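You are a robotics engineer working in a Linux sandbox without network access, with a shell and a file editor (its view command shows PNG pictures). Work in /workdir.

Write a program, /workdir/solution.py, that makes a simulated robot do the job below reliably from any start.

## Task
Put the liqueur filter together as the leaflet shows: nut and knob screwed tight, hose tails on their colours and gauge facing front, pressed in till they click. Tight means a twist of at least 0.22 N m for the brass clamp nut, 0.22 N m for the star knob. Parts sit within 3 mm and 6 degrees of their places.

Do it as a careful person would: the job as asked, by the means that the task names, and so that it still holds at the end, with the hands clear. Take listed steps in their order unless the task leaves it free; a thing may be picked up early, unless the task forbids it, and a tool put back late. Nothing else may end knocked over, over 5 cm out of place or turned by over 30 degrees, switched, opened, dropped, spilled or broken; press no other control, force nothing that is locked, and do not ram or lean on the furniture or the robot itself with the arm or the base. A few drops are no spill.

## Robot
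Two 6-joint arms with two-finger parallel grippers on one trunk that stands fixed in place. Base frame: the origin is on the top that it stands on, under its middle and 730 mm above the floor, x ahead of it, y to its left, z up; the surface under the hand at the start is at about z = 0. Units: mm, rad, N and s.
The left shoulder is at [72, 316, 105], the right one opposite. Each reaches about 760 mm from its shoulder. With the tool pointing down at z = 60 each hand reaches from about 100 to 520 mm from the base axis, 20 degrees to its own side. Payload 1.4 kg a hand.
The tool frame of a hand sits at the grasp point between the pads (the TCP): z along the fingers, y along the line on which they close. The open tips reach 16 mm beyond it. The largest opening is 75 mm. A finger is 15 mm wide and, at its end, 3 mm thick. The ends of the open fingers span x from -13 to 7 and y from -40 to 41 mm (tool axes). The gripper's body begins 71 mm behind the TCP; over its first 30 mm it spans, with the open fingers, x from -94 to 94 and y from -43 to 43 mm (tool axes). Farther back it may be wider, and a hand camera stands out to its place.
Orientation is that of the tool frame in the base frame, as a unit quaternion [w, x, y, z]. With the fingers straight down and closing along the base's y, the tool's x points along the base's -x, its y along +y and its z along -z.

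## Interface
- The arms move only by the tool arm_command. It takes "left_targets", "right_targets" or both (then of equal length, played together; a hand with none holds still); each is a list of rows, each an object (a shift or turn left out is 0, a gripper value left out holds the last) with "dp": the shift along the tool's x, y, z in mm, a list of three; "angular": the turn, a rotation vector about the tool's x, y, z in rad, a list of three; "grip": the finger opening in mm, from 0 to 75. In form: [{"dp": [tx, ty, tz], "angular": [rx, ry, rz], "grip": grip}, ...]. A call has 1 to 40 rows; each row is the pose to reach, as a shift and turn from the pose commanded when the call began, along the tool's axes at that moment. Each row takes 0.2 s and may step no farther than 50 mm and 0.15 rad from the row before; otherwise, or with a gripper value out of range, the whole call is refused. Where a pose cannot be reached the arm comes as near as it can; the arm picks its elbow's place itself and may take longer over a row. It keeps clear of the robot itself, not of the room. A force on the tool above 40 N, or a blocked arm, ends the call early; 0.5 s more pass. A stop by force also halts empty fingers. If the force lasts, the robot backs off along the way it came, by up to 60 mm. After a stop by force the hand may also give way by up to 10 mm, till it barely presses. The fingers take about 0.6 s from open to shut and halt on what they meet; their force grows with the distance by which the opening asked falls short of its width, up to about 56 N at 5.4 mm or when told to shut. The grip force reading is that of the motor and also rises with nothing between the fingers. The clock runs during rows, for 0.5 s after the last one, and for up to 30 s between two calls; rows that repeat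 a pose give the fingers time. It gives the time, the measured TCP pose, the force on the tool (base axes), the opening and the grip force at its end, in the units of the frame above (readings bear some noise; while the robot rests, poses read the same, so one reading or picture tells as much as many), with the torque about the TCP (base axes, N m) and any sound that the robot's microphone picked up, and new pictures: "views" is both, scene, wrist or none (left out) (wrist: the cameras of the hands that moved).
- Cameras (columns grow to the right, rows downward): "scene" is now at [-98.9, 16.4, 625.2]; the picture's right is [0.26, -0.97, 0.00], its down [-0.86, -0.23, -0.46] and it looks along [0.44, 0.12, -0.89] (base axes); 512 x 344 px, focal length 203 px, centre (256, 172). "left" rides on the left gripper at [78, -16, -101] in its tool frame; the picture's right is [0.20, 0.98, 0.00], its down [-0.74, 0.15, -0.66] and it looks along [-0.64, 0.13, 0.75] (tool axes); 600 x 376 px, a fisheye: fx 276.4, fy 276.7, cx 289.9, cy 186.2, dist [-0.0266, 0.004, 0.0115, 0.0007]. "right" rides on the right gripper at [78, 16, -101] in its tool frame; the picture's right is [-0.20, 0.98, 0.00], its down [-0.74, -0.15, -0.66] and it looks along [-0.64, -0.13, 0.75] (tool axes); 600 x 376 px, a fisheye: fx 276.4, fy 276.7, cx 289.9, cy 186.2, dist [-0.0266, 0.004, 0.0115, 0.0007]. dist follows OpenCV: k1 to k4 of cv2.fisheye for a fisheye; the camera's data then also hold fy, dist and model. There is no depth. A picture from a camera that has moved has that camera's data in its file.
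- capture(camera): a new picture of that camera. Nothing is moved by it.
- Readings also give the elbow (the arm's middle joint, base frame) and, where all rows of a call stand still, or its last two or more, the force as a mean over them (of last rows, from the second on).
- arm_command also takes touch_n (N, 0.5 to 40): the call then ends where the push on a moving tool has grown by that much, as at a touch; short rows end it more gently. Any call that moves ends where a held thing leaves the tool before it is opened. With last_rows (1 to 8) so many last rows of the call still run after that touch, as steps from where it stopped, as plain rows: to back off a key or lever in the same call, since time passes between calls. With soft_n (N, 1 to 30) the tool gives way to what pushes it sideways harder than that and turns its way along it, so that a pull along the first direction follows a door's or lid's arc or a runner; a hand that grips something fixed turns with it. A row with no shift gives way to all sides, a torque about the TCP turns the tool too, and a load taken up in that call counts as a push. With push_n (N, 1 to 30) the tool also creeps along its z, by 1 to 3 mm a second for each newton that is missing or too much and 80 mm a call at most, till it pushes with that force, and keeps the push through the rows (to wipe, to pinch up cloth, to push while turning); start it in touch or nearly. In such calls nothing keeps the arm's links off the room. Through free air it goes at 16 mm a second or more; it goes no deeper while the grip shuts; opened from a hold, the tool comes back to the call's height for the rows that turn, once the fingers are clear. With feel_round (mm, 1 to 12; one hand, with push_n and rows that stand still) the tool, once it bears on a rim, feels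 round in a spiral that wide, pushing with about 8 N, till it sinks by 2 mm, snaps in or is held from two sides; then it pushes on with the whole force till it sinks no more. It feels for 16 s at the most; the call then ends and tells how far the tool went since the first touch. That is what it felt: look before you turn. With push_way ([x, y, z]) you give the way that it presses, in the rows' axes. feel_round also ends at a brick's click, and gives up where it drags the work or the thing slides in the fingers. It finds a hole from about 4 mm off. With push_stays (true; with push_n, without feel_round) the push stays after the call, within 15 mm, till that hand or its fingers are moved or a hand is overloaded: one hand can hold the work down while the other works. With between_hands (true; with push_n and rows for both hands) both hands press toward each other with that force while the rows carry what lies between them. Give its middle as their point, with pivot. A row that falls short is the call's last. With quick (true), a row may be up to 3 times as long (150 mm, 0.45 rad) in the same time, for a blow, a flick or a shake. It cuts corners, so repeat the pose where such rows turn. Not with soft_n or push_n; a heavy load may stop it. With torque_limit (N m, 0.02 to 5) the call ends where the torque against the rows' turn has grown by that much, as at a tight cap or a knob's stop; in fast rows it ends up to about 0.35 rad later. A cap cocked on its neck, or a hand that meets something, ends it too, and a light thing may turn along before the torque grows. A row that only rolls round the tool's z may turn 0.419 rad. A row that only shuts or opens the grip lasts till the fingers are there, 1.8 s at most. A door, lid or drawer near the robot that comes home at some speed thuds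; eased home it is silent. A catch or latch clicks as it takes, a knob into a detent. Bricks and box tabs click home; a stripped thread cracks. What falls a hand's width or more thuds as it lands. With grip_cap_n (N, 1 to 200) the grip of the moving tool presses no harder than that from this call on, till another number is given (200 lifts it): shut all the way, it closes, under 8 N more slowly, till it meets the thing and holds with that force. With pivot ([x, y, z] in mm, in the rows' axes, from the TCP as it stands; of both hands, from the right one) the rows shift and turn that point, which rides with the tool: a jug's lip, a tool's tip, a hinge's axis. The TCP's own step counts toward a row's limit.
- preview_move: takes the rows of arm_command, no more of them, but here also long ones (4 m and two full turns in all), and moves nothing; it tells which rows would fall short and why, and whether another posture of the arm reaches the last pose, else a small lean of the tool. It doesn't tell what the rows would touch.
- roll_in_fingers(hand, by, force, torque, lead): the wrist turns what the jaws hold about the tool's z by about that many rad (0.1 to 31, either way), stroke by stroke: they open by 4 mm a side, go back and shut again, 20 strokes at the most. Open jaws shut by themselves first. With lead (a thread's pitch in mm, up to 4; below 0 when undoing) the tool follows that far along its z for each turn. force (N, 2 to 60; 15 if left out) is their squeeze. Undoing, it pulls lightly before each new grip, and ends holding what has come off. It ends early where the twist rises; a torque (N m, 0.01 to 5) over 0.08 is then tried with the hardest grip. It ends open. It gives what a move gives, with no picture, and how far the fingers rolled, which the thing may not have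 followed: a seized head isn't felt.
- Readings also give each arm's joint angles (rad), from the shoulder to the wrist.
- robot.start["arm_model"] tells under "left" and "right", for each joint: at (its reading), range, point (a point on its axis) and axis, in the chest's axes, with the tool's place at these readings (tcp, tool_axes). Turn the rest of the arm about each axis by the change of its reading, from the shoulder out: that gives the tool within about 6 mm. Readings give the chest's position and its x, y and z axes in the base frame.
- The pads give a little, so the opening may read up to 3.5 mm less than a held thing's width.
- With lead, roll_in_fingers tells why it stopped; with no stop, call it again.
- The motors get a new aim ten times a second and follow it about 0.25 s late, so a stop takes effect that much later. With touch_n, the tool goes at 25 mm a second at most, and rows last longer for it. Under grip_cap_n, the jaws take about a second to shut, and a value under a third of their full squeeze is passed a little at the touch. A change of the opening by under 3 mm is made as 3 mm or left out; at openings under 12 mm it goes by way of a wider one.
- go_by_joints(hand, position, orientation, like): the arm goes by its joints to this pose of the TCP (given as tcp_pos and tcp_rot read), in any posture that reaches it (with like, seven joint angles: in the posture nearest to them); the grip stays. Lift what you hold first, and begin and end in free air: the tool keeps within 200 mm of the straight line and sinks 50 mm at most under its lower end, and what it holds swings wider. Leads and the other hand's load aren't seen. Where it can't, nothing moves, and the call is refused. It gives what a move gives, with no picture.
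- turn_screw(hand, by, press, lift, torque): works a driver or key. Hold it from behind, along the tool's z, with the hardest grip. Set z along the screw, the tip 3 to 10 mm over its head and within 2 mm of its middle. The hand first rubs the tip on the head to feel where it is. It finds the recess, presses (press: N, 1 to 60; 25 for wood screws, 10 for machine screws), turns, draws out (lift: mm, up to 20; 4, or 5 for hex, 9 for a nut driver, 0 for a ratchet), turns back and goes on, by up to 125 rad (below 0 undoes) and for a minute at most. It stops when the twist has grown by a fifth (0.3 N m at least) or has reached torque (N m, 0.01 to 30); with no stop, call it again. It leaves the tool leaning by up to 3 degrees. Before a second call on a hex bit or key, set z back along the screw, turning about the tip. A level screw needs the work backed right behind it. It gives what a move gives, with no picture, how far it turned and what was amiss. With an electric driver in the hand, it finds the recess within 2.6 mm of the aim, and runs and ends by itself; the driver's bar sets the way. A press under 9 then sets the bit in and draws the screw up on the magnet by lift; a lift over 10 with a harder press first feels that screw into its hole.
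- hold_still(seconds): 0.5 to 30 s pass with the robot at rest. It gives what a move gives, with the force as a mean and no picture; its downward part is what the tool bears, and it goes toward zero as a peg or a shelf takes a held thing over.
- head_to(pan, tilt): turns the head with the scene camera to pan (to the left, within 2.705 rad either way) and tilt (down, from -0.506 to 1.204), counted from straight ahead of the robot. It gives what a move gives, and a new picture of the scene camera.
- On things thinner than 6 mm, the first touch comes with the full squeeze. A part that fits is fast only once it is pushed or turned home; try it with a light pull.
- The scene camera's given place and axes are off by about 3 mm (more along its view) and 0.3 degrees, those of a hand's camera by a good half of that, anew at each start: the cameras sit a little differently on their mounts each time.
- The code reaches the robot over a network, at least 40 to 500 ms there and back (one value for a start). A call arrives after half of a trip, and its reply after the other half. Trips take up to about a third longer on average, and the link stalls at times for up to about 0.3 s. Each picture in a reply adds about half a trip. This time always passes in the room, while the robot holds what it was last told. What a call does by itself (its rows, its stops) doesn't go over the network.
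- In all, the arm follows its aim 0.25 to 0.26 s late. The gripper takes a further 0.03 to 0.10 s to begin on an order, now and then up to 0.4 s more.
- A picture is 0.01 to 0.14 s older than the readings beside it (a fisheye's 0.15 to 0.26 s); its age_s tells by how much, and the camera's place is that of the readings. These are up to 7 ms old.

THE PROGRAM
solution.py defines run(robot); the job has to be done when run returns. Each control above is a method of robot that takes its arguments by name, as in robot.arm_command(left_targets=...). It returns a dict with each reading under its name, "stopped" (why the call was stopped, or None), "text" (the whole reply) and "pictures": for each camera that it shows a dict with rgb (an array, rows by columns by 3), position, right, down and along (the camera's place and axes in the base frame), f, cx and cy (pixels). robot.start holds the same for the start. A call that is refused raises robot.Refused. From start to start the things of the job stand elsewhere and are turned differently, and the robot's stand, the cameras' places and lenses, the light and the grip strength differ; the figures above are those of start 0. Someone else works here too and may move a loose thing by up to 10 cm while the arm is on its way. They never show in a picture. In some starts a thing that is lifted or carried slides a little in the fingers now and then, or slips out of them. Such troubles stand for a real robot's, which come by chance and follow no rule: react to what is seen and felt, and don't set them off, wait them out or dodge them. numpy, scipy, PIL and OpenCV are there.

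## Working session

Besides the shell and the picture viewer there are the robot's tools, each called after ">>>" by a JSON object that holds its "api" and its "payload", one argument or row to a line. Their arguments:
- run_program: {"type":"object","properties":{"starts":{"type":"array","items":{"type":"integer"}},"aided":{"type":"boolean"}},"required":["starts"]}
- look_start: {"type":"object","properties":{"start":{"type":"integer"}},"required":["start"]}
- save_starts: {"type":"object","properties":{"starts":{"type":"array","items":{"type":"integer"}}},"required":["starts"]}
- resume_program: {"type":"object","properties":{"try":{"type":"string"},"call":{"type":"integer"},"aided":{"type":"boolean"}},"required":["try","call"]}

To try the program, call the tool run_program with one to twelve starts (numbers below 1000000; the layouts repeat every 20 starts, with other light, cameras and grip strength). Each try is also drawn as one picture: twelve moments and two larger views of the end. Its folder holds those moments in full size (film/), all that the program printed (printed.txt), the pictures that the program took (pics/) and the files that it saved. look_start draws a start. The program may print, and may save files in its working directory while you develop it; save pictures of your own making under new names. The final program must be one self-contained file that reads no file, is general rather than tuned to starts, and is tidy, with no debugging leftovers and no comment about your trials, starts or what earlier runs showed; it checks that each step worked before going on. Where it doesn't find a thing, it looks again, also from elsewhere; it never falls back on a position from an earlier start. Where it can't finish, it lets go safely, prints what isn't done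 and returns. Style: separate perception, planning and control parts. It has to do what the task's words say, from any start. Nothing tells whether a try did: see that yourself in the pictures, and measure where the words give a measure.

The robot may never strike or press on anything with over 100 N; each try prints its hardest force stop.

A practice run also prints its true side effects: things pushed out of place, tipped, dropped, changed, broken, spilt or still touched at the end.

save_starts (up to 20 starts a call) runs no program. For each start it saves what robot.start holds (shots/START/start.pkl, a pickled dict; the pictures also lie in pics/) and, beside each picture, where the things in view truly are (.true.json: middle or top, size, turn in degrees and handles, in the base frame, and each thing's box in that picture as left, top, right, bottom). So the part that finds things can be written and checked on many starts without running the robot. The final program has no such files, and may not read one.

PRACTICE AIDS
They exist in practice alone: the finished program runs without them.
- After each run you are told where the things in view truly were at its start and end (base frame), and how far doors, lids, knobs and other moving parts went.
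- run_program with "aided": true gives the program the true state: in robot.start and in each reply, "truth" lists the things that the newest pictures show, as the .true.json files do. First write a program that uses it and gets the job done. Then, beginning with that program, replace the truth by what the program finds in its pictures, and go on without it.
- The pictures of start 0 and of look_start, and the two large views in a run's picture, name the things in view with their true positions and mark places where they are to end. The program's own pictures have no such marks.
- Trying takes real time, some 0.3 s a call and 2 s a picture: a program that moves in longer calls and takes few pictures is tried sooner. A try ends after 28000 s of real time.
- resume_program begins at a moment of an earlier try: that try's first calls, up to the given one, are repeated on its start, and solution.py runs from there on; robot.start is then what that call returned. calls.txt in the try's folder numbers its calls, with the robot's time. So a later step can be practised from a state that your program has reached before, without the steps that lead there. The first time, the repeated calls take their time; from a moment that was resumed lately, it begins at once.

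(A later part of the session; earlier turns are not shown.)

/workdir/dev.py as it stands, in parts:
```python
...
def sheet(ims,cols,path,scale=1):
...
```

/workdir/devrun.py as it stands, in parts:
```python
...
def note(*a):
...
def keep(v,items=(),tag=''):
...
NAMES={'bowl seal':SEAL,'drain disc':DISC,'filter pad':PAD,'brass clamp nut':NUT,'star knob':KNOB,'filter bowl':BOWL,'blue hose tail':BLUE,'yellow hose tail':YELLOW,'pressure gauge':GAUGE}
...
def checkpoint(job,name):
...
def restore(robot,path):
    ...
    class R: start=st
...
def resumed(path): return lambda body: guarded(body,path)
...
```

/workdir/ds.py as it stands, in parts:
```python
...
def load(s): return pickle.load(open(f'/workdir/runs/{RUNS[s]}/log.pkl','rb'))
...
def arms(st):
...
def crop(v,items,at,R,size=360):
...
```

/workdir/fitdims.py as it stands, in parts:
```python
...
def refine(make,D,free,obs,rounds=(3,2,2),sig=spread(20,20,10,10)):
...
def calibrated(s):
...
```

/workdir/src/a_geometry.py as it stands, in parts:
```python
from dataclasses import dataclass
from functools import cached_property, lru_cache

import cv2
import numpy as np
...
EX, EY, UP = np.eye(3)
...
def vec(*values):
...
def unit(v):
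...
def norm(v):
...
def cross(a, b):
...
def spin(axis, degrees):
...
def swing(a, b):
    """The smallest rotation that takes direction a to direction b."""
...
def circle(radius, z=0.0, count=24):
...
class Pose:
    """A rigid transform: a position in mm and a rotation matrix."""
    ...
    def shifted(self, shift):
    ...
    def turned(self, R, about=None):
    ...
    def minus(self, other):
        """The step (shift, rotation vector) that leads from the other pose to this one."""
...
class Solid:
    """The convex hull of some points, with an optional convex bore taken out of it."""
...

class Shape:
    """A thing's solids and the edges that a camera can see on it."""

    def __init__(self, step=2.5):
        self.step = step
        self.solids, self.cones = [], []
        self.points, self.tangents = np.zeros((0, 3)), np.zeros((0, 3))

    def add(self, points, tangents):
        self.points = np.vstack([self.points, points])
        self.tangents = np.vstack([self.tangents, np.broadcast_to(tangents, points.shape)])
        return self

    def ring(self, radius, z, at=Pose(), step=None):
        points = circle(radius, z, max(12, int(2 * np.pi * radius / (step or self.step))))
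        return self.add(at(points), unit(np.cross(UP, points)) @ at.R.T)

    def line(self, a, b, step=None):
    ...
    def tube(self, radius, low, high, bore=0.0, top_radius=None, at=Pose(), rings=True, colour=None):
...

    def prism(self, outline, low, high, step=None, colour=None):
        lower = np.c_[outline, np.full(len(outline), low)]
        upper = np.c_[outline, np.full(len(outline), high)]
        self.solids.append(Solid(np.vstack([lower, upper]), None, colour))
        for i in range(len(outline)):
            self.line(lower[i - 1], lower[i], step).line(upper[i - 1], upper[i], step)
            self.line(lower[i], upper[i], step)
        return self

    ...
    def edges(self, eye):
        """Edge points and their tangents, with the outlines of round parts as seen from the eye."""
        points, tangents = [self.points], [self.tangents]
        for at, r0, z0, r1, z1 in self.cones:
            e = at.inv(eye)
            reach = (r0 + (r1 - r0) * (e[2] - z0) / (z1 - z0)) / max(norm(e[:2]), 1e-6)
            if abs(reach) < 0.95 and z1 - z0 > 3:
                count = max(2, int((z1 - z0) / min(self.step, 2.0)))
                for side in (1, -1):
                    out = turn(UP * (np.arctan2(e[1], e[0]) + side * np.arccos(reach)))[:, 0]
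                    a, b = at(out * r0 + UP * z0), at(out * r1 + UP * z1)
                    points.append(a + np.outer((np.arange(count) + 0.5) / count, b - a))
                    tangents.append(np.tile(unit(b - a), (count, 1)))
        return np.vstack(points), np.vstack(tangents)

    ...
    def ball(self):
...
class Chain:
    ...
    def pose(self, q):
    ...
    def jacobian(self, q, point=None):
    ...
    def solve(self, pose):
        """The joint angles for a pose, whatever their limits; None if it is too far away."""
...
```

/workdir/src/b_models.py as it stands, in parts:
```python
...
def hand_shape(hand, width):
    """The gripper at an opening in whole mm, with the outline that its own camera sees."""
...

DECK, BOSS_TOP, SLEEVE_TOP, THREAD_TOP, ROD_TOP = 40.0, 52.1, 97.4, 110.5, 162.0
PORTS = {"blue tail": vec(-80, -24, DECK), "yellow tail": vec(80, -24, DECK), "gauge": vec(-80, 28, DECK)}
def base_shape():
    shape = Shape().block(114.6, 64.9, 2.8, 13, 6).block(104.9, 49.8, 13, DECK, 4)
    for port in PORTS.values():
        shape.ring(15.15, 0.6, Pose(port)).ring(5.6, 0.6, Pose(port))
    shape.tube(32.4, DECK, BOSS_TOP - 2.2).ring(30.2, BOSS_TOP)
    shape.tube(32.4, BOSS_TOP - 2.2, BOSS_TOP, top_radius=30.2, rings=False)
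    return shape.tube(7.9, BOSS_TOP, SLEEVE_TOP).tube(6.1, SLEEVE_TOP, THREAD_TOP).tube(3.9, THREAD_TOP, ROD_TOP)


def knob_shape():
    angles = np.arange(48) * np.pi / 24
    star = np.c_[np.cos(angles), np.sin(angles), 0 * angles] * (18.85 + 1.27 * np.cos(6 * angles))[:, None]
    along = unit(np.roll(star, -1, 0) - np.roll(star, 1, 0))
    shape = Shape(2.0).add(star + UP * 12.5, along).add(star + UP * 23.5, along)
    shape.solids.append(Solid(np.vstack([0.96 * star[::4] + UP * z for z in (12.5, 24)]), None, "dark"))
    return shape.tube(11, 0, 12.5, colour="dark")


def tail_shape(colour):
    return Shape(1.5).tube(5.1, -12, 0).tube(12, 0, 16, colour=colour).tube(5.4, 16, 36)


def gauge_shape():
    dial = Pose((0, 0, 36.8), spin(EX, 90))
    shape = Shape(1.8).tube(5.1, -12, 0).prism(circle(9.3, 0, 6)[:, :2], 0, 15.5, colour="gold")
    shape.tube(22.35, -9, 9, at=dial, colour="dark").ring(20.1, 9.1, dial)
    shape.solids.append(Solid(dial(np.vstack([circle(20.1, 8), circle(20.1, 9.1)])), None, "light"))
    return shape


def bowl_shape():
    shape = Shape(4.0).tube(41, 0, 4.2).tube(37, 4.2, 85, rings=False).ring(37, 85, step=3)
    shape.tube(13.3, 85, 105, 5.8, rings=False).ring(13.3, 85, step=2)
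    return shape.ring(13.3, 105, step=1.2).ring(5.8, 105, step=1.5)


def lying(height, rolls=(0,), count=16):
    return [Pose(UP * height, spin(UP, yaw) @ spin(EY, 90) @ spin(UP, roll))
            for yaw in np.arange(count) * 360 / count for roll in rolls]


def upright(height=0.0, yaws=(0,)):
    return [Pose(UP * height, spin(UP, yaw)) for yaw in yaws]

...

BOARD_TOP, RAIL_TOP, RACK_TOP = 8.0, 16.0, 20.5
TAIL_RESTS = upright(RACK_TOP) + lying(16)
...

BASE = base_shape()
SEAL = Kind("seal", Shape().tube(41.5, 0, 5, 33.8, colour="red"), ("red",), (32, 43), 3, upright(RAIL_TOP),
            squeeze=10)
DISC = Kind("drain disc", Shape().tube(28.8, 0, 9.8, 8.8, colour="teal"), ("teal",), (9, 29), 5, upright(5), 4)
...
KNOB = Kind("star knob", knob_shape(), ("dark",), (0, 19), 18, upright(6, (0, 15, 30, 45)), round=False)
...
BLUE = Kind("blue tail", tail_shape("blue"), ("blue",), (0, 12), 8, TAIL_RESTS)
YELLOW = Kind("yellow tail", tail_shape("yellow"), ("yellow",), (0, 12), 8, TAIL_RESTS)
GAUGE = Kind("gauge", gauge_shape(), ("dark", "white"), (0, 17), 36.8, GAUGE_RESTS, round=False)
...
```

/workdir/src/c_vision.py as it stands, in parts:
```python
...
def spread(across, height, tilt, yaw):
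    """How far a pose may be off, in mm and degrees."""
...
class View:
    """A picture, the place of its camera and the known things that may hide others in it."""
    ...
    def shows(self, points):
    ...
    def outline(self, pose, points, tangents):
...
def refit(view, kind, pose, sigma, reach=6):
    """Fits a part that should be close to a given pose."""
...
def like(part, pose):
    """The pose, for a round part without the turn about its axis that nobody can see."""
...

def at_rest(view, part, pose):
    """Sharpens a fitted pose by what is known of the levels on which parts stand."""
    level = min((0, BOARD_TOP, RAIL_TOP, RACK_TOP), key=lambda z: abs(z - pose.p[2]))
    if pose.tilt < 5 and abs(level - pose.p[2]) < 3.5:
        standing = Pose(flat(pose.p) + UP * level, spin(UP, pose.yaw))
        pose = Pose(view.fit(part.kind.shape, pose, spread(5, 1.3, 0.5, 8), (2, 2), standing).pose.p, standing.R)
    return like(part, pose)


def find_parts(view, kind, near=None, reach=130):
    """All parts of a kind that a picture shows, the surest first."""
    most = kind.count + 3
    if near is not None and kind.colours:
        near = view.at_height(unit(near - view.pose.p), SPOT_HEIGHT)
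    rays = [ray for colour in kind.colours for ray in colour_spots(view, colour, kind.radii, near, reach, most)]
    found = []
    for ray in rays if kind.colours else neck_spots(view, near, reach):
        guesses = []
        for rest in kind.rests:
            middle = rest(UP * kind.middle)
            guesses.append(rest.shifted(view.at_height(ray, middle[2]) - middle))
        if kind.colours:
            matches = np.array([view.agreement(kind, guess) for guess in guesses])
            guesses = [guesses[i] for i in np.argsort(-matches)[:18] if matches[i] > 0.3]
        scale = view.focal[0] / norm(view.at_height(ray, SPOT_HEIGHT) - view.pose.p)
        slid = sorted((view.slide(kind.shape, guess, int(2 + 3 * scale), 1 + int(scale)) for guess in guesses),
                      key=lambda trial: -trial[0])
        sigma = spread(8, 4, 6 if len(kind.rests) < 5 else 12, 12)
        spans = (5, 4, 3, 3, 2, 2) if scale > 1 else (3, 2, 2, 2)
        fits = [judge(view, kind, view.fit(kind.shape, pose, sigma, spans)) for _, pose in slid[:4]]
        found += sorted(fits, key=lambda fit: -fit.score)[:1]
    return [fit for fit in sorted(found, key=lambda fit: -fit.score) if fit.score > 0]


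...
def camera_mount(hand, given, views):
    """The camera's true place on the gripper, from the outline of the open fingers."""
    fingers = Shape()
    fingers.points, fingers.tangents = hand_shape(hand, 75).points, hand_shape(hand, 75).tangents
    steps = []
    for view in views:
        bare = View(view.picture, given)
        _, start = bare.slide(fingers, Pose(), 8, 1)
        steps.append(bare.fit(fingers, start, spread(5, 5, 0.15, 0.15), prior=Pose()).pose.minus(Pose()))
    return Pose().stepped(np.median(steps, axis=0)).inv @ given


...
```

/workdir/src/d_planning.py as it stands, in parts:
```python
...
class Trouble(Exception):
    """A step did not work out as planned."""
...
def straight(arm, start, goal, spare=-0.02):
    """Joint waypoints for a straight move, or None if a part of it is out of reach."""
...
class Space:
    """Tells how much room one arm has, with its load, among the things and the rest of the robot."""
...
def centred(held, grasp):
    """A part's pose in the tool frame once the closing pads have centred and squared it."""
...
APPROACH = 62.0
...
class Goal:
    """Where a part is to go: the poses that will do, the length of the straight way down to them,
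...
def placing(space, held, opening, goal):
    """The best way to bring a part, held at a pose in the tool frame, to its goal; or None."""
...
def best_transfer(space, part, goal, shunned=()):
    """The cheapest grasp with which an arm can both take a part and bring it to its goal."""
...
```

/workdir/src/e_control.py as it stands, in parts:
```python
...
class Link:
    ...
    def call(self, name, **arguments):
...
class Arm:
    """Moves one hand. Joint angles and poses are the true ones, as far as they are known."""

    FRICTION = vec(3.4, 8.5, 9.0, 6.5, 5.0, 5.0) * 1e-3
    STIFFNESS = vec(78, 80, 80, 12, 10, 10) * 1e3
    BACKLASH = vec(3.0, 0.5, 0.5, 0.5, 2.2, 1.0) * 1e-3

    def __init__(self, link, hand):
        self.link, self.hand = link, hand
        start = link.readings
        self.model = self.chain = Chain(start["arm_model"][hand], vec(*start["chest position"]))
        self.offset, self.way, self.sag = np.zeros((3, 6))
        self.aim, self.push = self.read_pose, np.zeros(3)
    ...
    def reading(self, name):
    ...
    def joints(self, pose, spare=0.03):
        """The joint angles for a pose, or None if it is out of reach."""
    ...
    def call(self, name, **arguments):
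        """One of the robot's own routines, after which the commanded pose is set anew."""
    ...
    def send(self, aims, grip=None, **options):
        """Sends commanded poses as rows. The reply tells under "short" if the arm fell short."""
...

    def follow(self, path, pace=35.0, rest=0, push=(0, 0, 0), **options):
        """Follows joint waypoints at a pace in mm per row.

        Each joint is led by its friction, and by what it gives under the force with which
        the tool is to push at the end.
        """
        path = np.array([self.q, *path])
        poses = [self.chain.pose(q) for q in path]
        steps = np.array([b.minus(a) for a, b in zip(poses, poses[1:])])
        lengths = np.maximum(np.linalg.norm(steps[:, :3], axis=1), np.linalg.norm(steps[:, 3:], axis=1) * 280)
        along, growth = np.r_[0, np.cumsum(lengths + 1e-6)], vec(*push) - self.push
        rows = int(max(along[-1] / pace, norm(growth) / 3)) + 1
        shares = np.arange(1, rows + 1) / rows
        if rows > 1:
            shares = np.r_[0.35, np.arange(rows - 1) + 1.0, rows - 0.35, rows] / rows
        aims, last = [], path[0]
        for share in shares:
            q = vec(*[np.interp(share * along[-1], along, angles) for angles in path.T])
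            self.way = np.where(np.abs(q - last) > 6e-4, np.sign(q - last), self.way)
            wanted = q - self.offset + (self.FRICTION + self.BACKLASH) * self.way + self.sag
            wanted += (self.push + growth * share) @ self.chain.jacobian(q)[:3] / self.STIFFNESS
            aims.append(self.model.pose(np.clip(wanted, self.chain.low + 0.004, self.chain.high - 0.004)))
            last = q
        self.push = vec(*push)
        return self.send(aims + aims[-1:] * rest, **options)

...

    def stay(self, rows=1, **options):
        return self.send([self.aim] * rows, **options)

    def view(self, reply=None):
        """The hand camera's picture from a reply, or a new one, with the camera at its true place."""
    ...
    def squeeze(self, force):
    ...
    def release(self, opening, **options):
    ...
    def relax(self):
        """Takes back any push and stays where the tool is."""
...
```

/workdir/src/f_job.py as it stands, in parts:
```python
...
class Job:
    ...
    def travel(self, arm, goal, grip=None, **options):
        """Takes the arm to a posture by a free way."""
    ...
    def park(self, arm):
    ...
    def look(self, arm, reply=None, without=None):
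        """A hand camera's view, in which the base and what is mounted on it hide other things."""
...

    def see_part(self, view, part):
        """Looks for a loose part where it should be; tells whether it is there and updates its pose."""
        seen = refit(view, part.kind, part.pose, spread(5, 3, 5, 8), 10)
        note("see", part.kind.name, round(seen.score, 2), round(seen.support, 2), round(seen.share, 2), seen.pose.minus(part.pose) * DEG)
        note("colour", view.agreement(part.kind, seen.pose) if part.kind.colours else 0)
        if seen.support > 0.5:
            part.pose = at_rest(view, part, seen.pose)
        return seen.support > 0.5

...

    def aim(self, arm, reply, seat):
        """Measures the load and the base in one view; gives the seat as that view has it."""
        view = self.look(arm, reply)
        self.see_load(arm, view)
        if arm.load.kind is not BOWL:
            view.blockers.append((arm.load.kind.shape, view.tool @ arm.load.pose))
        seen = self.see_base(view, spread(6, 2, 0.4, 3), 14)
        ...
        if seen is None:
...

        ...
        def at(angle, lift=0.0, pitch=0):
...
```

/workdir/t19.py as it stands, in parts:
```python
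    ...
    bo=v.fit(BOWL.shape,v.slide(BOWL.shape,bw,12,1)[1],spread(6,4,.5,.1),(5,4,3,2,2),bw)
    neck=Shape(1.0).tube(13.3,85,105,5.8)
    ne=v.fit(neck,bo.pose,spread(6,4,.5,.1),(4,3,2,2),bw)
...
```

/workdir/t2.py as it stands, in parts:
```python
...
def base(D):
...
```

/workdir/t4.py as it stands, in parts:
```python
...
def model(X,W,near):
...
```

View /workdir/v/a.png

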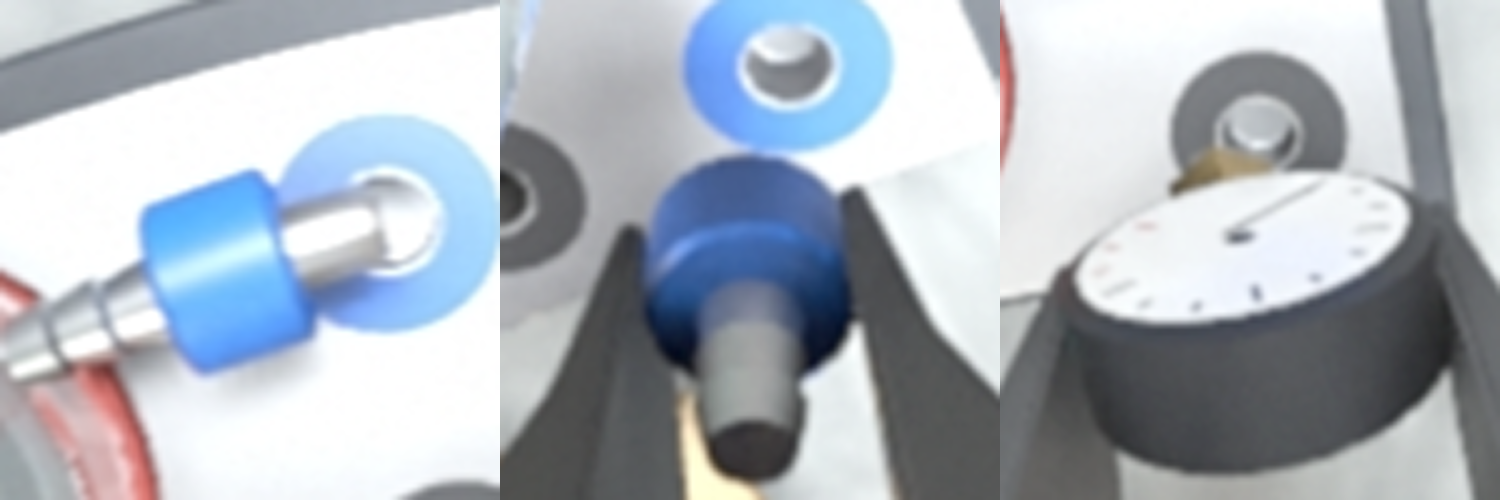

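```bash
cd /workdir; python3 - <<'E'
import re
p='src/a_geometry.py'; s=open(p).read()
s=s.replace('''        self.points, self.tangents = np.zeros((0, 3)), np.zeros((0, 3))

    def add(self, points, tangents):
        self.points = np.vstack([self.points, points])
        self.tangents = np.vstack([self.tangents, np.broadcast_to(tangents, points.shape)])
        return self

    def ring(self, radius, z, at=Pose(), step=None):
        points = circle(radius, z, max(12, int(2 * np.pi * radius / (step or self.step))))
        return self.add(at(points), unit(np.cross(UP, points)) @ at.R.T)
''','''        self.points, self.tangents, self.sides = np.zeros((0, 3)), np.zeros((0, 3)), np.zeros((0, 2, 3))

    def add(self, points, tangents, sides=0.0):
        """Adds edge points. A blunt edge, given with its two faces' normals, shows only on the outline."""
        self.points = np.vstack([self.points, points])
        self.tangents = np.vstack([self.tangents, np.broadcast_to(tangents, points.shape)])
        self.sides = np.vstack([self.sides, np.broadcast_to(sides, (len(points), 2, 3))])
        return self

    def ring(self, radius, z, at=Pose(), step=None, slopes=None):
        points = circle(radius, z, max(12, int(2 * np.pi * radius / (step or self.step))))
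        sides = 0.0 if slopes is None else blunt(unit(points * [1, 1, 0]), slopes) @ at.R.T
        return self.add(at(points), unit(np.cross(UP, points)) @ at.R.T, sides)
''')
s=s.replace('''    def prism(self, outline''','''    def drum(self, radius, low, high, chamfer, at=Pose(), colour=None):
        """A cylinder with chamfered rims."""
        rims = [(radius - chamfer, low, (-90, -45)), (radius, low + chamfer, (-45, 0)),
                (radius, high - chamfer, (0, 45)), (radius - chamfer, high, (45, 90))]
        self.solids.append(Solid(at(np.vstack([circle(r, z, 24) for r, z, _ in rims])), None, colour))
        self.cones.append((at, radius, low + chamfer, radius, high - chamfer))
        for r, z, slopes in rims:
            self.ring(r, z, at, slopes=slopes)
        return self

    def prism(self, outline''')
s=s.replace('''        points, tangents = [self.points], [self.tangents]
        for at, r0''','''        shown = np.einsum("ijk,ik->ij", self.sides, eye - self.points).prod(1) <= 0
        points, tangents = [self.points[shown]], [self.tangents[shown]]
        for at, r0''')
s=s.replace('''class Shape:
''','''def blunt(outward, slopes):
    """The normals of the two faces that meet at each point of a level edge, from their elevations."""
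    return np.stack([outward * np.cos(a) + UP * np.sin(a) for a in np.radians(slopes)], 1)


class Shape:
''')
open(p,'w').write(s)

p='src/c_vision.py'; s=open(p).read()
s=s.replace('''    fingers = Shape()
    fingers.points, fingers.tangents = hand_shape(hand, 75).points, hand_shape(hand, 75).tangents
''','''    fingers = Shape().add(hand_shape(hand, 75).points, hand_shape(hand, 75).tangents)
''')
open(p,'w').write(s)

p='src/b_models.py'; s=open(p).read()
s=s.replace('110.5, 162.0','110.5, 161.0').replace('ring(5.6, 0.6, Pose(port))','ring(7.0, 0.6, Pose(port))').replace('8.0, 16.0, 20.5','8.0, 16.0, 21.0')
a=s.index('def knob_shape'); b=s.index('def lying')
s=s[:a]+'''def knob_shape():
    angles = np.arange(72) * np.pi / 36
    rays = np.c_[np.cos(angles), np.sin(angles), 0 * angles]
    star = rays * (18.75 + 1.25 * np.cos(6 * angles))[:, None]
    along = unit(np.roll(star, -1, 0) - np.roll(star, 1, 0))
    shape = Shape(1.8)
    for inset, z, slopes in ((0, 12.5, (-90, 0)), (0, 23.5, (0, 50)), (2.5, 26, (50, 90))):
        shape.add(star - inset * rays + UP * z, along, blunt(np.cross(along, UP), slopes))
    shape.solids.append(Solid(np.vstack([0.96 * star[::6] + UP * z for z in (12.5, 24)]), None, "dark"))
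    return shape.tube(11, 0, 12.5, colour="dark")


def tail_shape(colour):
    shape = Shape(1.5).tube(5, -12, 0).drum(12, 0, 16, 1.2, colour=colour)
    for low in (16, 22.7, 29.4):
        shape.tube(5.9, low, low + 6.6, top_radius=4.6, rings=False)
    return shape.ring(4.6, 36)


def gauge_shape():
    dial = Pose((0, 0, 36.6), spin(EX, 90))
    shape = Shape(1.8).tube(5, -12, 0).prism(circle(9.3, 0, 6)[:, :2], 0, 15.5, colour="gold")
    shape.drum(22.5, -9, 9, 1.0, dial, "dark").ring(20.1, 9.1, dial)
    shape.solids.append(Solid(dial(np.vstack([circle(20.1, 8), circle(20.1, 9.1)])), None, "light"))
    return shape


def bowl_shape():
    shape = Shape(4.0).tube(41, 0, 4.2).tube(37, 4.2, 85, rings=False).ring(37, 85, step=3)
    shape.tube(13.9, 88, 105, 6, rings=False).ring(13.9, 88, step=2)
    return shape.ring(13.9, 105, step=1.2).ring(6, 105, step=1.5)


'''+s[b:]
open(p,'w').write(s)
E
cat > t20.py <<'E'
from fitdims import *
from devrun import *
class Rb: start={}
job=restore(Rb,'runs/032_start9/blue.ck'); a=job.arms[1]
def kept(run,i,w=None):
    _,_,P,(p,R),U=pickle.load(open(f'runs/{run}_start9/kept.pkl','rb'))[i]
    cam=Pose(p,R); tool=cam@a.mount.inv
    return View(P,cam,[(hand_shape('right',w),tool)] if w else [],tool)
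def knob(D):
    angles = np.arange(72) * np.pi / 36
    rays = np.c_[np.cos(angles), np.sin(angles), 0 * angles]
    star = rays * (20-D['a'] + D['a'] * np.cos(6 * angles))[:, None]
    along = unit(np.roll(star, -1, 0) - np.roll(star, 1, 0))
    shape = Shape(1.8)
    for inset, z, slopes in ((0, D['z0'], (-90, 0)), (0, 26-D['c'], (0, 50)), (D['i'], 26, (50, 90))):
        shape.add(star - inset * rays + UP * z, along, blunt(np.cross(along, UP), slopes))
    shape.solids.append(Solid(np.vstack([0.96 * star[::6] + UP * z for z in (D['z0'], 24)]), None, "dark"))
    return shape.tube(D['r'], 0, D['z0'], colour="dark")
obs=[]; ims=[]
kp=restore(Rb,'runs/027_start9/above.ck').arms[1].load.pose
for run,i,w in (('027',0,39),('027',1,39),('029',0,39),('029',2,55)):
    v=kept(run,i,w); obs.append([v,v.tool@kp])
for s in (4,27,36,39,53,31,25):
    T,V,b=calibrated(s); t=[x for x in T if x['name']=='star knob']
    if not t: continue
    t=t[0]; P=Pose(vec(*t['centre'])-UP*13,spin(UP,t['yaw']+30))
    for tag,h,v in V:
        if h!='scene' and norm(v.pose.p-P.p)<240 and v.shows(P(circle(22,10,8))).all():
            f=refit(v,KNOB,P,spread(5,3,2,8),10)
            if f.support>.6: obs.append([v,f.pose])
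print(len(obs))
D=refine(knob,dict(a=1.25,z0=12.5,c=2.5,i=2.5,r=11),['a','z0','c','i','r'],obs,(3,3,2,2,2),spread(20,20,1,10))
S=knob(D); ims+=[crop(v,[(S,p)],p(UP*13),32*v.focal[0]/norm(p.p-v.pose.p),300) for v,p in obs[:5]+obs[-5:]]
sheet(ims,5,'v/a.png')
E
python3 t20.py
```

```text
14
{'a': 1.23, 'z0': 13.34, 'c': 1.55, 'i': 2.09, 'r': 10.68} support 0.91 sd [0.  0.1 0.1 0.2 0.1]
```

View /workdir/v/a.png

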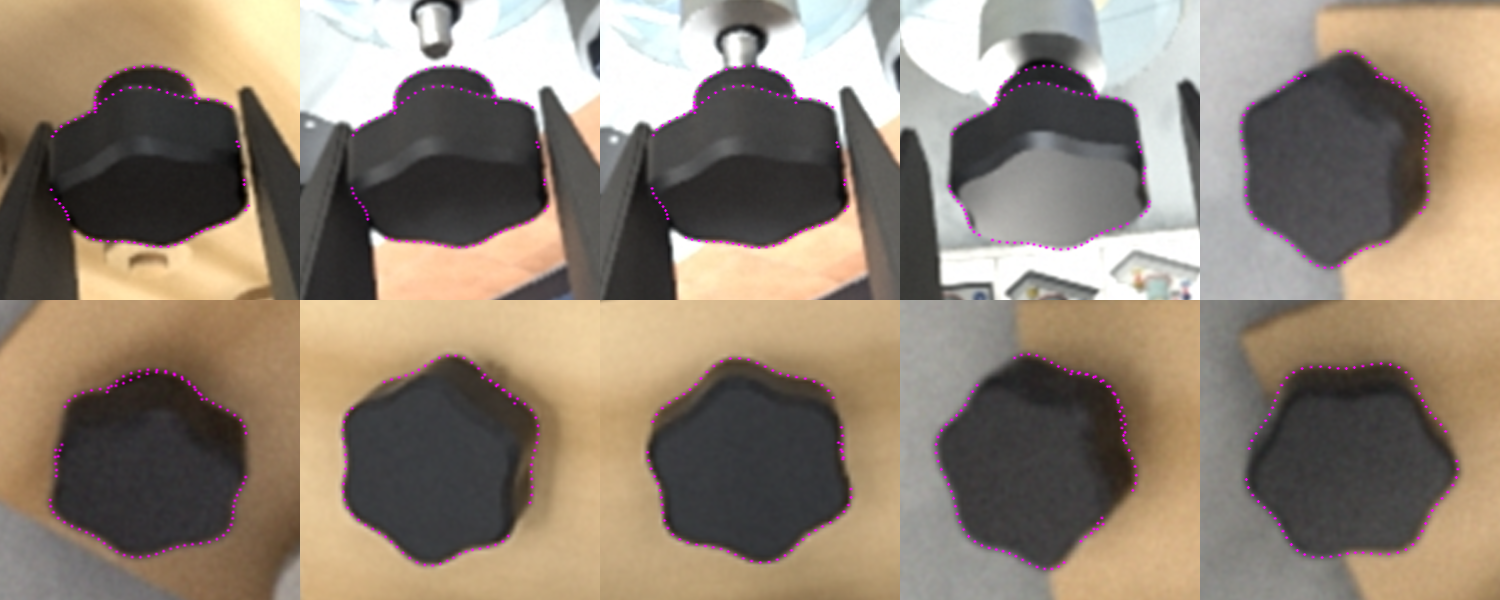

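```bash
cd /workdir; sed -i 's/18.75 + 1.25 \* np.cos/18.8 + 1.2 * np.cos/; s/((0, 12.5, (-90, 0)), (0, 23.5, (0, 50)), (2.5, 26, (50, 90)))/((0, 13.3, (-90, 0)), (0, 24.4, (0, 50)), (2, 26, (50, 90)))/; s/for z in (12.5, 24)\]/for z in (13.3, 25)]/; s/shape.tube(11, 0, 12.5, colour="dark")/shape.tube(10.7, 0, 13.3, colour="dark")/' src/b_models.py
sed -n '1,8p' t20.py > t21.py; cat >> t21.py <<'E'
def tail(D):
    shape = Shape(1.5).tube(D['rs'], -12, 0).drum(12, 0, D['h'], D['c'], colour='blue')
    for low in (16, 22.7, 29.4):
        shape.tube(D['rb'], low, low + 6.6, top_radius=D['rt'], rings=False)
    return shape.ring(D['rt'], D['top'])
def gauge(D):
    dial = Pose((0, 0, D['z']), spin(EX, 90))
    shape = Shape(1.8).tube(5, -12, 0).prism(circle(D['hex'], 0, 6)[:, :2], 0, 15.5, colour="gold")
    shape.drum(22.5, -D['t'], D['t'], D['c'], dial, "dark").ring(D['f'], D['fz'], dial)
    return shape
ims=[]
for kinds,make,D,free,runs in (((BLUE,YELLOW),tail,dict(rs=5,h=16,c=1.2,rb=5.9,rt=4.6,top=36),['rs','h','c','rb','rt','top'],((0,23,'blue'),(1,23,'blue'),(3,23,'blue'))),
     ((GAUGE,),gauge,dict(z=36.6,hex=9.3,t=9,c=1,f=20.1,fz=9.1),['z','hex','t','c','f','fz'],((6,44,'gauge'),(7,44,'gauge'),(9,44,'gauge')))):
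    obs=[]
    for i,w,ck in runs:
        v=kept('032',i,w); lp=restore(Rb,f'runs/032_start9/{ck}.ck').arms[1].load.pose; P=v.tool@lp; P=Pose(P.p,swing(P.axis,UP)@P.R)
        obs.append([v,refit(v,kinds[0],P,spread(5,5,1,3),8).pose])
    for s in (4,27,36,39,53,31,25):
        T,V,b=calibrated(s)
        for K in kinds:
            t=[x for x in T if NAMES.get(x['name']) is K]
            if not t: continue
            c=vec(*t[0]['centre'])
            for tag,h,v in V:
                if h!='scene' and norm(v.pose.p-c)<230 and v.shows(c+circle(30,0,8)).all():
                    F=[f for f in find_parts(v,K,c,30) if norm(f.pose(K.shape.ball[0])-c)<12]
                    if F and F[0].support>.6: obs.append([v,F[0].pose])
    print(len(obs))
    D=refine(make,D,free,obs,(3,3,2,2,2),spread(20,20,2,10))
    S=make(D); ims+=[crop(v,[(S,p)],p(S.ball[0]),S.ball[1]*1.2*v.focal[0]/norm(p.p-v.pose.p),250) for v,p in obs[:2]+obs[3::max(1,len(obs)//10)][:10]]
sheet(ims,6,'v/a.png')
E
python3 t21.py; python3 t19.py
```

```text
20
{'rs': 5.19, 'h': 14.84, 'c': 0.22, 'rb': 6.32, 'rt': 4.52, 'top': 37.44} support 0.85 sd [0.1 0.1 0.1 0.1 0.  0.1]
7
{'z': 37.46, 'hex': 9.23, 't': 8.31, 'c': -0.01, 'f': 19.74, 'fz': 9.26} support 0.82 sd [0.1 0.  0.1 0.2 0.  0. ]
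[174.78 -11.4    0.  ] [ 4.96  0.26 19.14]
027 1 None knob [170.6  -10.23 174.34] 0.80 | base 0.31 [ -1.63   0.07 173.42] | bowl 0.45 [ -2.54   2.24 173.76] | neck 0.59 [ -5.54   5.6  168.45]
027 3 (2.8, 6.4, 162) knob [176.32  -5.35 163.12] 0.84 | base 0.30 [  2.62   6.09 163.87] | bowl 0.52 [  4.48   5.17 165.96] | neck 0.71 [ -1.2   11.48 157.97]
029 0 (0, 0.4, 166) knob [171.99 -11.53 167.94] 0.82 | base 0.31 [ -0.66  -1.6  168.43] | bowl 0.44 [  0.66   0.03 169.21] | neck 0.69 [ -3.46   4.32 161.97]
029 1 (0, 0, 157) knob [173.48 -12.29 159.41] 0.78 | base 0.36 [ -3.74  -4.1  155.35] | bowl 0.57 [  2.33  -2.   161.57] | neck 0.80 [ -3.05   4.16 153.09]
029 2 (0, 0, 157) knob [172.16 -12.6  158.98] 0.80 | base 0.41 [ -0.39   1.06 157.48] | bowl 0.61 [ -0.12   0.79 157.68] | neck 0.59 [  4.06   0.44 153.32]
```

```bash
cd /workdir; sed -i 's/drum(12, 0, 16, 1.2, colour=colour)/drum(12, 0, 16, 0.8, colour=colour)/; s/shape.tube(5.9, low, low + 6.6, top_radius=4.6/shape.tube(6.2, low, low + 6.6, top_radius=4.5/; s/shape.ring(4.6, 36)/shape.ring(4.5, 36.6)/; s/Pose((0, 0, 36.6), spin(EX, 90))/Pose((0, 0, 36.8), spin(EX, 90))/; s/drum(22.5, -9, 9, 1.0, dial, "dark").ring(20.1, 9.1, dial)/drum(22.5, -9, 9, 0.7, dial, "dark").ring(19.8, 9.2, dial)/' src/b_models.py
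sed -i 's/neck=Shape(1.0).tube(13.3,85,105,5.8)/neck=Shape(1.0).tube(13.9,88,105,6)/' t19.py; python3 t19.py | sed 's/| base.*| neck/| neck/'
```

```text
[174.78 -11.4    0.  ] [ 4.96  0.26 19.14]
027 1 None knob [170.6  -10.23 174.34] 0.80 | neck 0.71 [ -4.68   4.64 169.82]
027 3 (2.8, 6.4, 162) knob [176.32  -5.35 163.12] 0.84 | neck 0.83 [  1.55   8.66 161.47]
029 0 (0, 0.4, 166) knob [171.99 -11.53 167.94] 0.82 | neck 0.82 [ -1.69   2.39 164.68]
029 1 (0, 0, 157) knob [173.48 -12.29 159.41] 0.78 | neck 0.91 [ -0.43   1.28 156.81]
029 2 (0, 0, 157) knob [172.16 -12.6  158.98] 0.80 | neck 0.73 [  0.63   0.62 156.99]
```

```bash
cd /workdir; python3 - <<'E'
import pickle
T=pickle.load(open('truth0.pkl','rb'))
for s in range(20):
    o=[]
    for x in T[s]:
        if (x.get('tilt',0)>2 and any(k in x['name'] for k in('tail','gauge','knob','nut','bowl','disc','pad'))): o.append('%s %s y%d t%d z%s'%(x['name'].split()[0 if 'tail' in x['name'] else -1],[int(c) for c in x['centre']],x['yaw'],x['tilt'],[int(c) for c in x['foot_top_z']]))
    b=[x for x in T[s] if x['name']=='filter base'][0]
    print(s,[int(c) for c in b['centre'][:2]],int(b['yaw']),[(int(x['yaw'])) for x in T[s] if 'board' in x['name']],' | '.join(o))
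E
```

```text
0 [303, 155] -98 [-92] 
1 [295, 116] 175 [-95] 
2 [307, -180] -17 [] 
3 [292, 146] 26 [-92] blue [192, -12, 20] y-155 t90 z[8, 32]
4 [358, 9] -172 [-89] bowl [370, -423, 59] y177 t11 z[0, 119] | blue [284, -115, 12] y-121 t90 z[-1, 25] | yellow [241, -289, 20] y0 t90 z[6, 34]
5 [407, -4] 78 [-94] disc [213, 402, 12] y-79 t15 z[-1, 26] | blue [274, -173, 20] y33 t90 z[5, 34] | gauge [219, -306, 17] y22 t97 z[-2, 36]
6 [304, 140] -164 [-90] blue [201, -11, 20] y170 t90 z[8, 32]
7 [354, -78] -91 [-95] blue [261, -241, 12] y127 t86 z[-4, 29] | gauge [204, -430, 20] y-5 t82 z[-7, 48]
8 [340, -209] 3 [-91] blue [250, -345, 13] y19 t84 z[-4, 30]
9 [351, -2] -88 [-90] yellow [239, -297, 20] y92 t90 z[8, 32]
10 [358, -4] -10 [-94] disc [203, 421, 9] y55 t9 z[-2, 21]
11 [340, -11] 19 [-93, -97] disc [417, 409, 12] y-117 t15 z[-2, 27]
12 [291, 104] -77 [-89] disc [346, 524, 12] y87 t14 z[0, 24]
13 [394, -189] 95 [-91] blue [255, -351, 20] y-64 t90 z[5, 34]
14 [360, -14] -87 [-88] disc [241, 418, 12] y-150 t15 z[-3, 27]
15 [308, -175] 176 [] 
16 [342, -195] 45 [] blue [242, -375, 20] y0 t90 z[8, 32]
17 [291, 148] 136 [-90] 
18 [348, -39] -90 [-90] blue [280, -194, 13] y14 t84 z[-6, 32]
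19 [301, 168] 1 [-88] bowl [412, -270, 58] y31 t9 z[-1, 117] | blue [209, -14, 20] y-29 t90 z[8, 33] | gauge [245, -265, 16] y-17 t103 z[-2, 35]
```

```bash
cd /workdir; python3 - <<'E'
p='src/e_control.py'; s=open(p).read()
s=s.replace('''    FRICTION = vec(3.4, 8.5, 9.0, 6.5, 5.0, 5.0) * 1e-3
''','''    FRICTION = vec(4.5, 10, 10, 7, 5.5, 5.5) * 1e-3
    DITHER = vec(12, 24, 24, 16, 13, 14) * 1e-3
    FADE = (1.1, 0.93, 0.77, 0.62, 0.48, 0.35, 0.22)
''')
a=s.index('    def follow('); b=s.index('    def stay(')
s=s[:a]+'''    def rocking(self, q):
        """The dither's swing of each joint, signed so that the fingertips stay as still as they can."""
        swings = self.DITHER * np.array([(1, *signs) for signs in product((1, -1), repeat=5)])
        tips = self.chain.jacobian(q, self.chain.pose(q)(UP * 20))[:3]
        return swings[np.linalg.norm(swings @ tips.T, axis=1).argmin()]

    def follow(self, path, pace=35.0, rest=0, push=(0, 0, 0), dither=False, **options):
        """Follows joint waypoints at a pace in mm per row.

        Each joint is led by what it gives under the force with which the tool is to push at the
        end, and by its friction. A dither that fades at the end frees the joints of friction instead.
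        """
        path = np.array([self.q, *path])
        poses = [self.chain.pose(q) for q in path]
        steps = np.array([b.minus(a) for a, b in zip(poses, poses[1:])])
        lengths = np.maximum(np.linalg.norm(steps[:, :3], axis=1), np.linalg.norm(steps[:, 3:], axis=1) * 280)
        along, growth = np.r_[0, np.cumsum(lengths + 1e-6)], vec(*push) - self.push
        rows = int(max(along[-1] / pace, norm(growth) / 3)) + 1
        shares = np.r_[0.35, np.arange(1, rows), rows - 0.35, rows] / rows if rows > 1 else np.ones(1)
        swings = np.zeros(len(shares))
        if dither:
            swings = np.repeat([0.75] * (rows // 2) + list(self.FADE) + [0], 2)[:-1]
            swings *= (-1) ** (np.arange(len(swings))[::-1] + 1 >> 1)
            shares = np.minimum(np.arange(1, len(swings) + 1) / rows, 1)
        aims, last, rocking = [], path[0], self.rocking(path[-1])
        for share, swung in zip(shares, swings):
            q = vec(*[np.interp(share * along[-1], along, angles) for angles in path.T])
            self.way = np.where(np.abs(q - last) > 6e-4, np.sign(q - last), self.way) * (not dither)
            wanted = q - self.offset + (self.FRICTION + self.BACKLASH) * self.way + self.sag + rocking * swung
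            wanted += (self.push + growth * share) @ self.chain.jacobian(q)[:3] / self.STIFFNESS
            aims.append(self.model.pose(np.clip(wanted, self.chain.low + 0.004, self.chain.high - 0.004)))
            last = q
        self.push = vec(*push)
        return self.send(aims + aims[-1:] * rest, **options)

    def line(self, goal, pace=15.0, **options):
        """Moves the tool straight to a pose."""
        path = straight(self, self.pose, goal)
        if path is None:
            raise Trouble("a straight move is out of reach")
        return self.follow(path, pace, **options)

    def settle(self, goal, tolerance=1.0, tries=2, pace=8.0, **options):
        """Moves straight to a pose in free air and learns how far the arm sags there."""
        for _ in range(tries):
            reply = self.line(goal, pace, dither=True, **options)
            if reply["short"]:
                break
            self.sag = np.clip(self.sag + 0.85 * (self.chain.solve(goal) - self.q), -0.035, 0.035)
            if norm(self.pose(UP * 20) - goal(UP * 20)) <= tolerance:
                break
        return reply

    def feel_round(self, radius, force):
        """Lets the robot search for a hole under the tool, pushing straight down."""
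        return self.stay(3, push_n=force, feel_round=radius, push_way=(self.pose.R.T @ -UP).tolist())

'''+s[b:]
open(p,'w').write(s)
p='src/a_geometry.py'; s=open(p).read()
s=s.replace('from functools import cached_property, lru_cache\n','from functools import cached_property, lru_cache\nfrom itertools import product\n'); open(p,'w').write(s)
p='src/b_models.py'; s=open(p).read()
s=s.replace('13.9','14').replace('BASE = base_shape()\n','BASE = base_shape()\nNECK = Shape(1.0).tube(14, 88, 105, 6)\n'); open(p,'w').write(s)

p='src/c_vision.py'; s=open(p).read()
a=s.index('def at_rest'); b=s.index('def find_parts')
s=s[:a]+'''def track(view, part, pose, reach=10):
    """Fits a part that stands or lies near a pose. It counts as upright unless a tilt fits clearly better."""
    kind = part.kind
    seen = refit(view, kind, pose, spread(5, 3, 7, 10), reach)
    if seen.pose.tilt < 14:
        level = seen.pose.turned(swing(seen.pose.axis, UP), seen.pose(kind.shape.ball[0]))
        standing = refit(view, kind, level, spread(5, 3, 0.2, 10), 3)
        seen = standing if standing.support > seen.support - 0.07 else seen
    seen.pose = like(part, seen.pose)
    return seen


def track_load(view, load):
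    """Fits the part in the hand. It counts as unmoved unless a slide fits clearly better."""
    expected = view.tool @ load.pose
    seen = refit(view, load.kind, expected, spread(2.5, 2.5, 0.5, 0.8), 5)
    if seen.support < 0.85:
        slid = refit(view, load.kind, expected, spread(8, 8, 12, 12), 16)
        seen = slid if slid.support > seen.support + 0.1 else seen
    return seen


'''+s[b:]
open(p,'w').write(s)

p='src/f_job.py'; s=open(p).read()
a=s.index('    def see_part'); b=s.index('    def aim(')
s=s[:a]+'''    def see_part(self, view, part, reach=10):
        """Looks for a loose part where it should be and updates its pose."""
        seen = track(view, part, part.pose, reach)
        note("see", part.kind.name, seen.score, seen.support, seen.share, seen.pose.minus(part.pose) * DEG)
        keep(view, [(part.kind.shape, seen.pose)])
        if seen.support < 0.5:
            raise Trouble(f"the {part.kind.name} is not where it was")
        part.pose = seen.pose

    def see_load(self, arm, view):
        """Measures how the held part sits in the hand."""
        load = arm.load
        seen = track_load(view, load)
        pose = view.tool.inv @ seen.pose
        note("load", seen.support, seen.share, pose.minus(load.pose) * DEG)
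        keep(view, [(load.kind.shape, seen.pose)])
        if seen.support > 0.45:
            load.pose = like(load, pose)
        return seen.support > 0.45

    def take(self, arm, part, grasp):
        def target(back=0.0):
            return part.pose @ grasp.tool @ Pose(-UP * back)

        reply = self.travel(arm, arm.joints(target(APPROACH), 0), grasp.opening, rest=1, views="wrist")
        self.see_part(self.look(arm, reply), part)
        self.see_part(self.look(arm, arm.settle(target(26), 3, views="wrist")), part, 6)
        arm.line(target(), 5, dither=True)
        held = arm.pose.inv @ part.pose
        note("at", arm.pose.minus(target()) * DEG)
        arm.squeeze(part.kind.squeeze)
        note("width", arm.width, arm.reading("grip_force"))
        if not -5 < arm.width - grasp.width < 4:
            raise Trouble(f"the fingers missed the {part.kind.name}")
        self.world.parts.remove(part)
        part.pose, arm.load = centred(held, grasp), part
        reply = arm.line(arm.pose.shifted(UP * 25), 10, rest=1, views="wrist")
        self.see_load(arm, self.look(arm, reply))

    def line_up(self, arm, seat, height):
        """Steers the load by sight to a height over its seat; gives the seat as the last view has it."""
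        load = arm.load
        for _ in range(4):
            reply = arm.settle(seat.shifted(UP * height) @ load.pose.inv, tries=1, views="wrist")
            seat = self.aim(arm, reply, seat)
            off = (arm.pose @ load.pose).minus(seat.shifted(UP * height))
            note("off", off * DEG)
            if norm(off[:2]) < 1.0 and abs(off[2]) < 2 and norm(off[3:]) < 0.04:
                break
        return seat

'''+s[b:]
open(p,'w').write(s)
E
cat > solution.py <<'E'
import sys; sys.path.insert(0,"/workdir")
from devrun import *
@resumed('/workdir/runs/031_start9/knobtight.ck')
def run(job):
    w=job.world
    for a in job.arms: a.sag=np.zeros(6)
    def one(k): return min((p for p in job.world.parts if p.kind is k and not p.mounted),key=lambda p:p.pose.p[0])
    TB=Pose((169.2,-12.4,0),spin(UP,-88))
    for kind,name in ((BLUE,'blue'),(GAUGE,'gauge')):
        k=one(kind); port=TB(PORTS[kind.name])
        def tr(tag,r0={}):
            r=job.link.call('capture',camera=arm.hand); x=[x for x in r['truth'] if name in x['name']][0]
            c=vec(*x['centre'][:2],x['foot_top_z'][0]+12)
            note(tag,'true',c-port,x['yaw'],x['tilt'],'est',arm.pose(k.pose.p)-seat.p,arm.reading('ft_force'),arm.width,r0.get('stopped'),[(a,b) for a,b in r0.items() if 'sound' in a or 'micro' in a or 'went' in a or ('click' in str(b) and a!='text')])
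            return c
        goal=Goal([w.base@Pose(PORTS[kind.name],spin(UP,a)) for a in (range(0,360,15) if kind.round else (0,))],24)
        cost,grasp,arm=min(((*best_transfer(Space(w,arm),k,goal),arm) for arm in job.arms),key=lambda o:o[0])
        note('plan',name,arm.hand,cost,grasp and grasp.family)
        job.park(arm.other); job.take(arm,k,grasp); arm.squeeze(200)
        way=placing(Space(w,arm),k.pose,grasp.width+10,goal); seat=way.seat
        reply=job.travel(arm,arm.joints(seat.shifted(UP*32)@k.pose.inv,0),rest=1,views='wrist')
        seat=job.aim(arm,reply,seat)
        seat=job.line_up(arm,seat,17); tr('aligned'); checkpoint(job,name)
        tr('down',arm.line(seat.shifted(UP*3)@k.pose.inv,1.2,dither=True))
        if arm.pose(k.pose.p)[2]-seat.p[2]>9: tr('felt',arm.feel_round(4,10))
        P=arm.pose
        for f in (5,10,15,20,25,30):
            r=arm.line(P,push=(0,0,-f),rest=2); c=tr('push%d'%f,r)
            if c[2]<40.6: note(r['text'][-300:]); break
        keep(job.look(arm),[(kind.shape,arm.pose@k.pose)])
        arm.relax(); arm.release(grasp.width+12); tr('released')
        k.pose,k.mounted,arm.load=w.base@Pose(PORTS[kind.name]),True,None; w.parts.append(k)
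        arm.line(arm.pose.shifted(-arm.pose.axis*40)); checkpoint(job,name+'in')
E
```

```text
(no output)
```

>>> {"api": "resume_program", "payload": {
  "try": "031_start9",
  "call": 450,
  "aided": true
}}

```text
start 9: the program ran to its end; ended at 1294 s after 65 calls; force stops 0; side effects: none; picture: runs/034_start9/film.png
truly, at the start (base frame, mm): filter base middle [351.0, -2.0, 81.0], turned -88.0 degrees; drain disc middle [412.0, 420.0, 13.0], turned -80.0 degrees; filter pad middle [313.0, 381.0, 18.0], turned 90.0 degrees; drain disc middle [406.0, 334.0, 13.0], turned 68.0 degrees; filter pad middle [313.0, 291.0, 18.0], turned 90.0 degrees; drain disc middle [389.0, 201.0, 13.0], turned 90.0 degrees; filter pad middle [314.0, 201.0, 18.0], turned 90.0 degrees; drain disc middle [112.0, 418.0, 5.0], turned -10.0 degrees; bowl seal middle [383.0, -219.0, 19.0], turned 90.0 degrees; filter bowl middle [454.0, -325.0, 60.0], turned 15.0 degrees; brass clamp nut middle [223.0, 269.0, 15.0], turned 76.0 degrees; star knob middle [239.0, 201.0, 21.0], turned 90.0 degrees; blue hose tail middle [268.0, -211.0, 33.0], turned -90.0 degrees; yellow hose tail middle [239.0, -297.0, 20.0], turned 92.0 degrees; pressure gauge middle [268.0, -351.0, 44.0], turned -90.0 degrees; bowl board middle [353.0, -281.0, 10.0], turned -90.0 degrees
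truly, at the end (base frame, mm): filter base middle [169.0, -12.0, 81.0], turned -88.0 degrees; drain disc middle [169.0, -12.0, 99.0], turned 175.0 degrees; filter pad middle [170.0, -13.0, 64.0], turned -5.0 degrees; drain disc middle [169.0, -13.0, 85.0], turned -15.0 degrees; filter pad middle [169.0, -13.0, 78.0], turned 14.0 degrees; drain disc middle [169.0, -12.0, 71.0], turned 37.0 degrees; filter pad middle [169.0, -12.0, 92.0], turned 28.0 degrees; drain disc middle [169.0, -12.0, 57.0], turned 38.0 degrees; bowl seal middle [169.0, -12.0, 42.0], turned 73.0 degrees; filter bowl middle [169.0, -13.0, 97.0], turned 121.0 degrees; brass clamp nut middle [169.0, -12.0, 111.0], turned -23.0 degrees; star knob middle [169.0, -12.0, 163.0], turned 134.0 degrees; blue hose tail middle [142.0, 67.0, 53.0], turned -103.0 degrees; yellow hose tail middle [239.0, -298.0, 20.0], turned 1.0 degrees; pressure gauge middle [158.0, 184.0, 9.0], turned 90.0 degrees; disc board middle [313.0, 291.0, 11.0], turned -90.0 degrees
checkpoint blue t 1186.3
checkpoint bluein t 1218.0
checkpoint gauge t 1263.9
Traceback (most recent call last):
  File "/workdir/devrun.py", line 61, in run
    try: body(job)
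         ~~~~^^^^^
  File "solution.py", line 33, in run
    arm.line(arm.pose.shifted(-arm.pose.axis*40)); checkpoint(job,name+'in')
    ~~~~~~~~^^^^^^^^^^^^^^^^^^^^^^^^^^^^^^^^^^^^^
  File "/workdir/src/e_control.py", line 155, in line
    raise Trouble("a straight move is out of reach")
d_planning.Trouble: a straight move is out of reach

cpu 6
```

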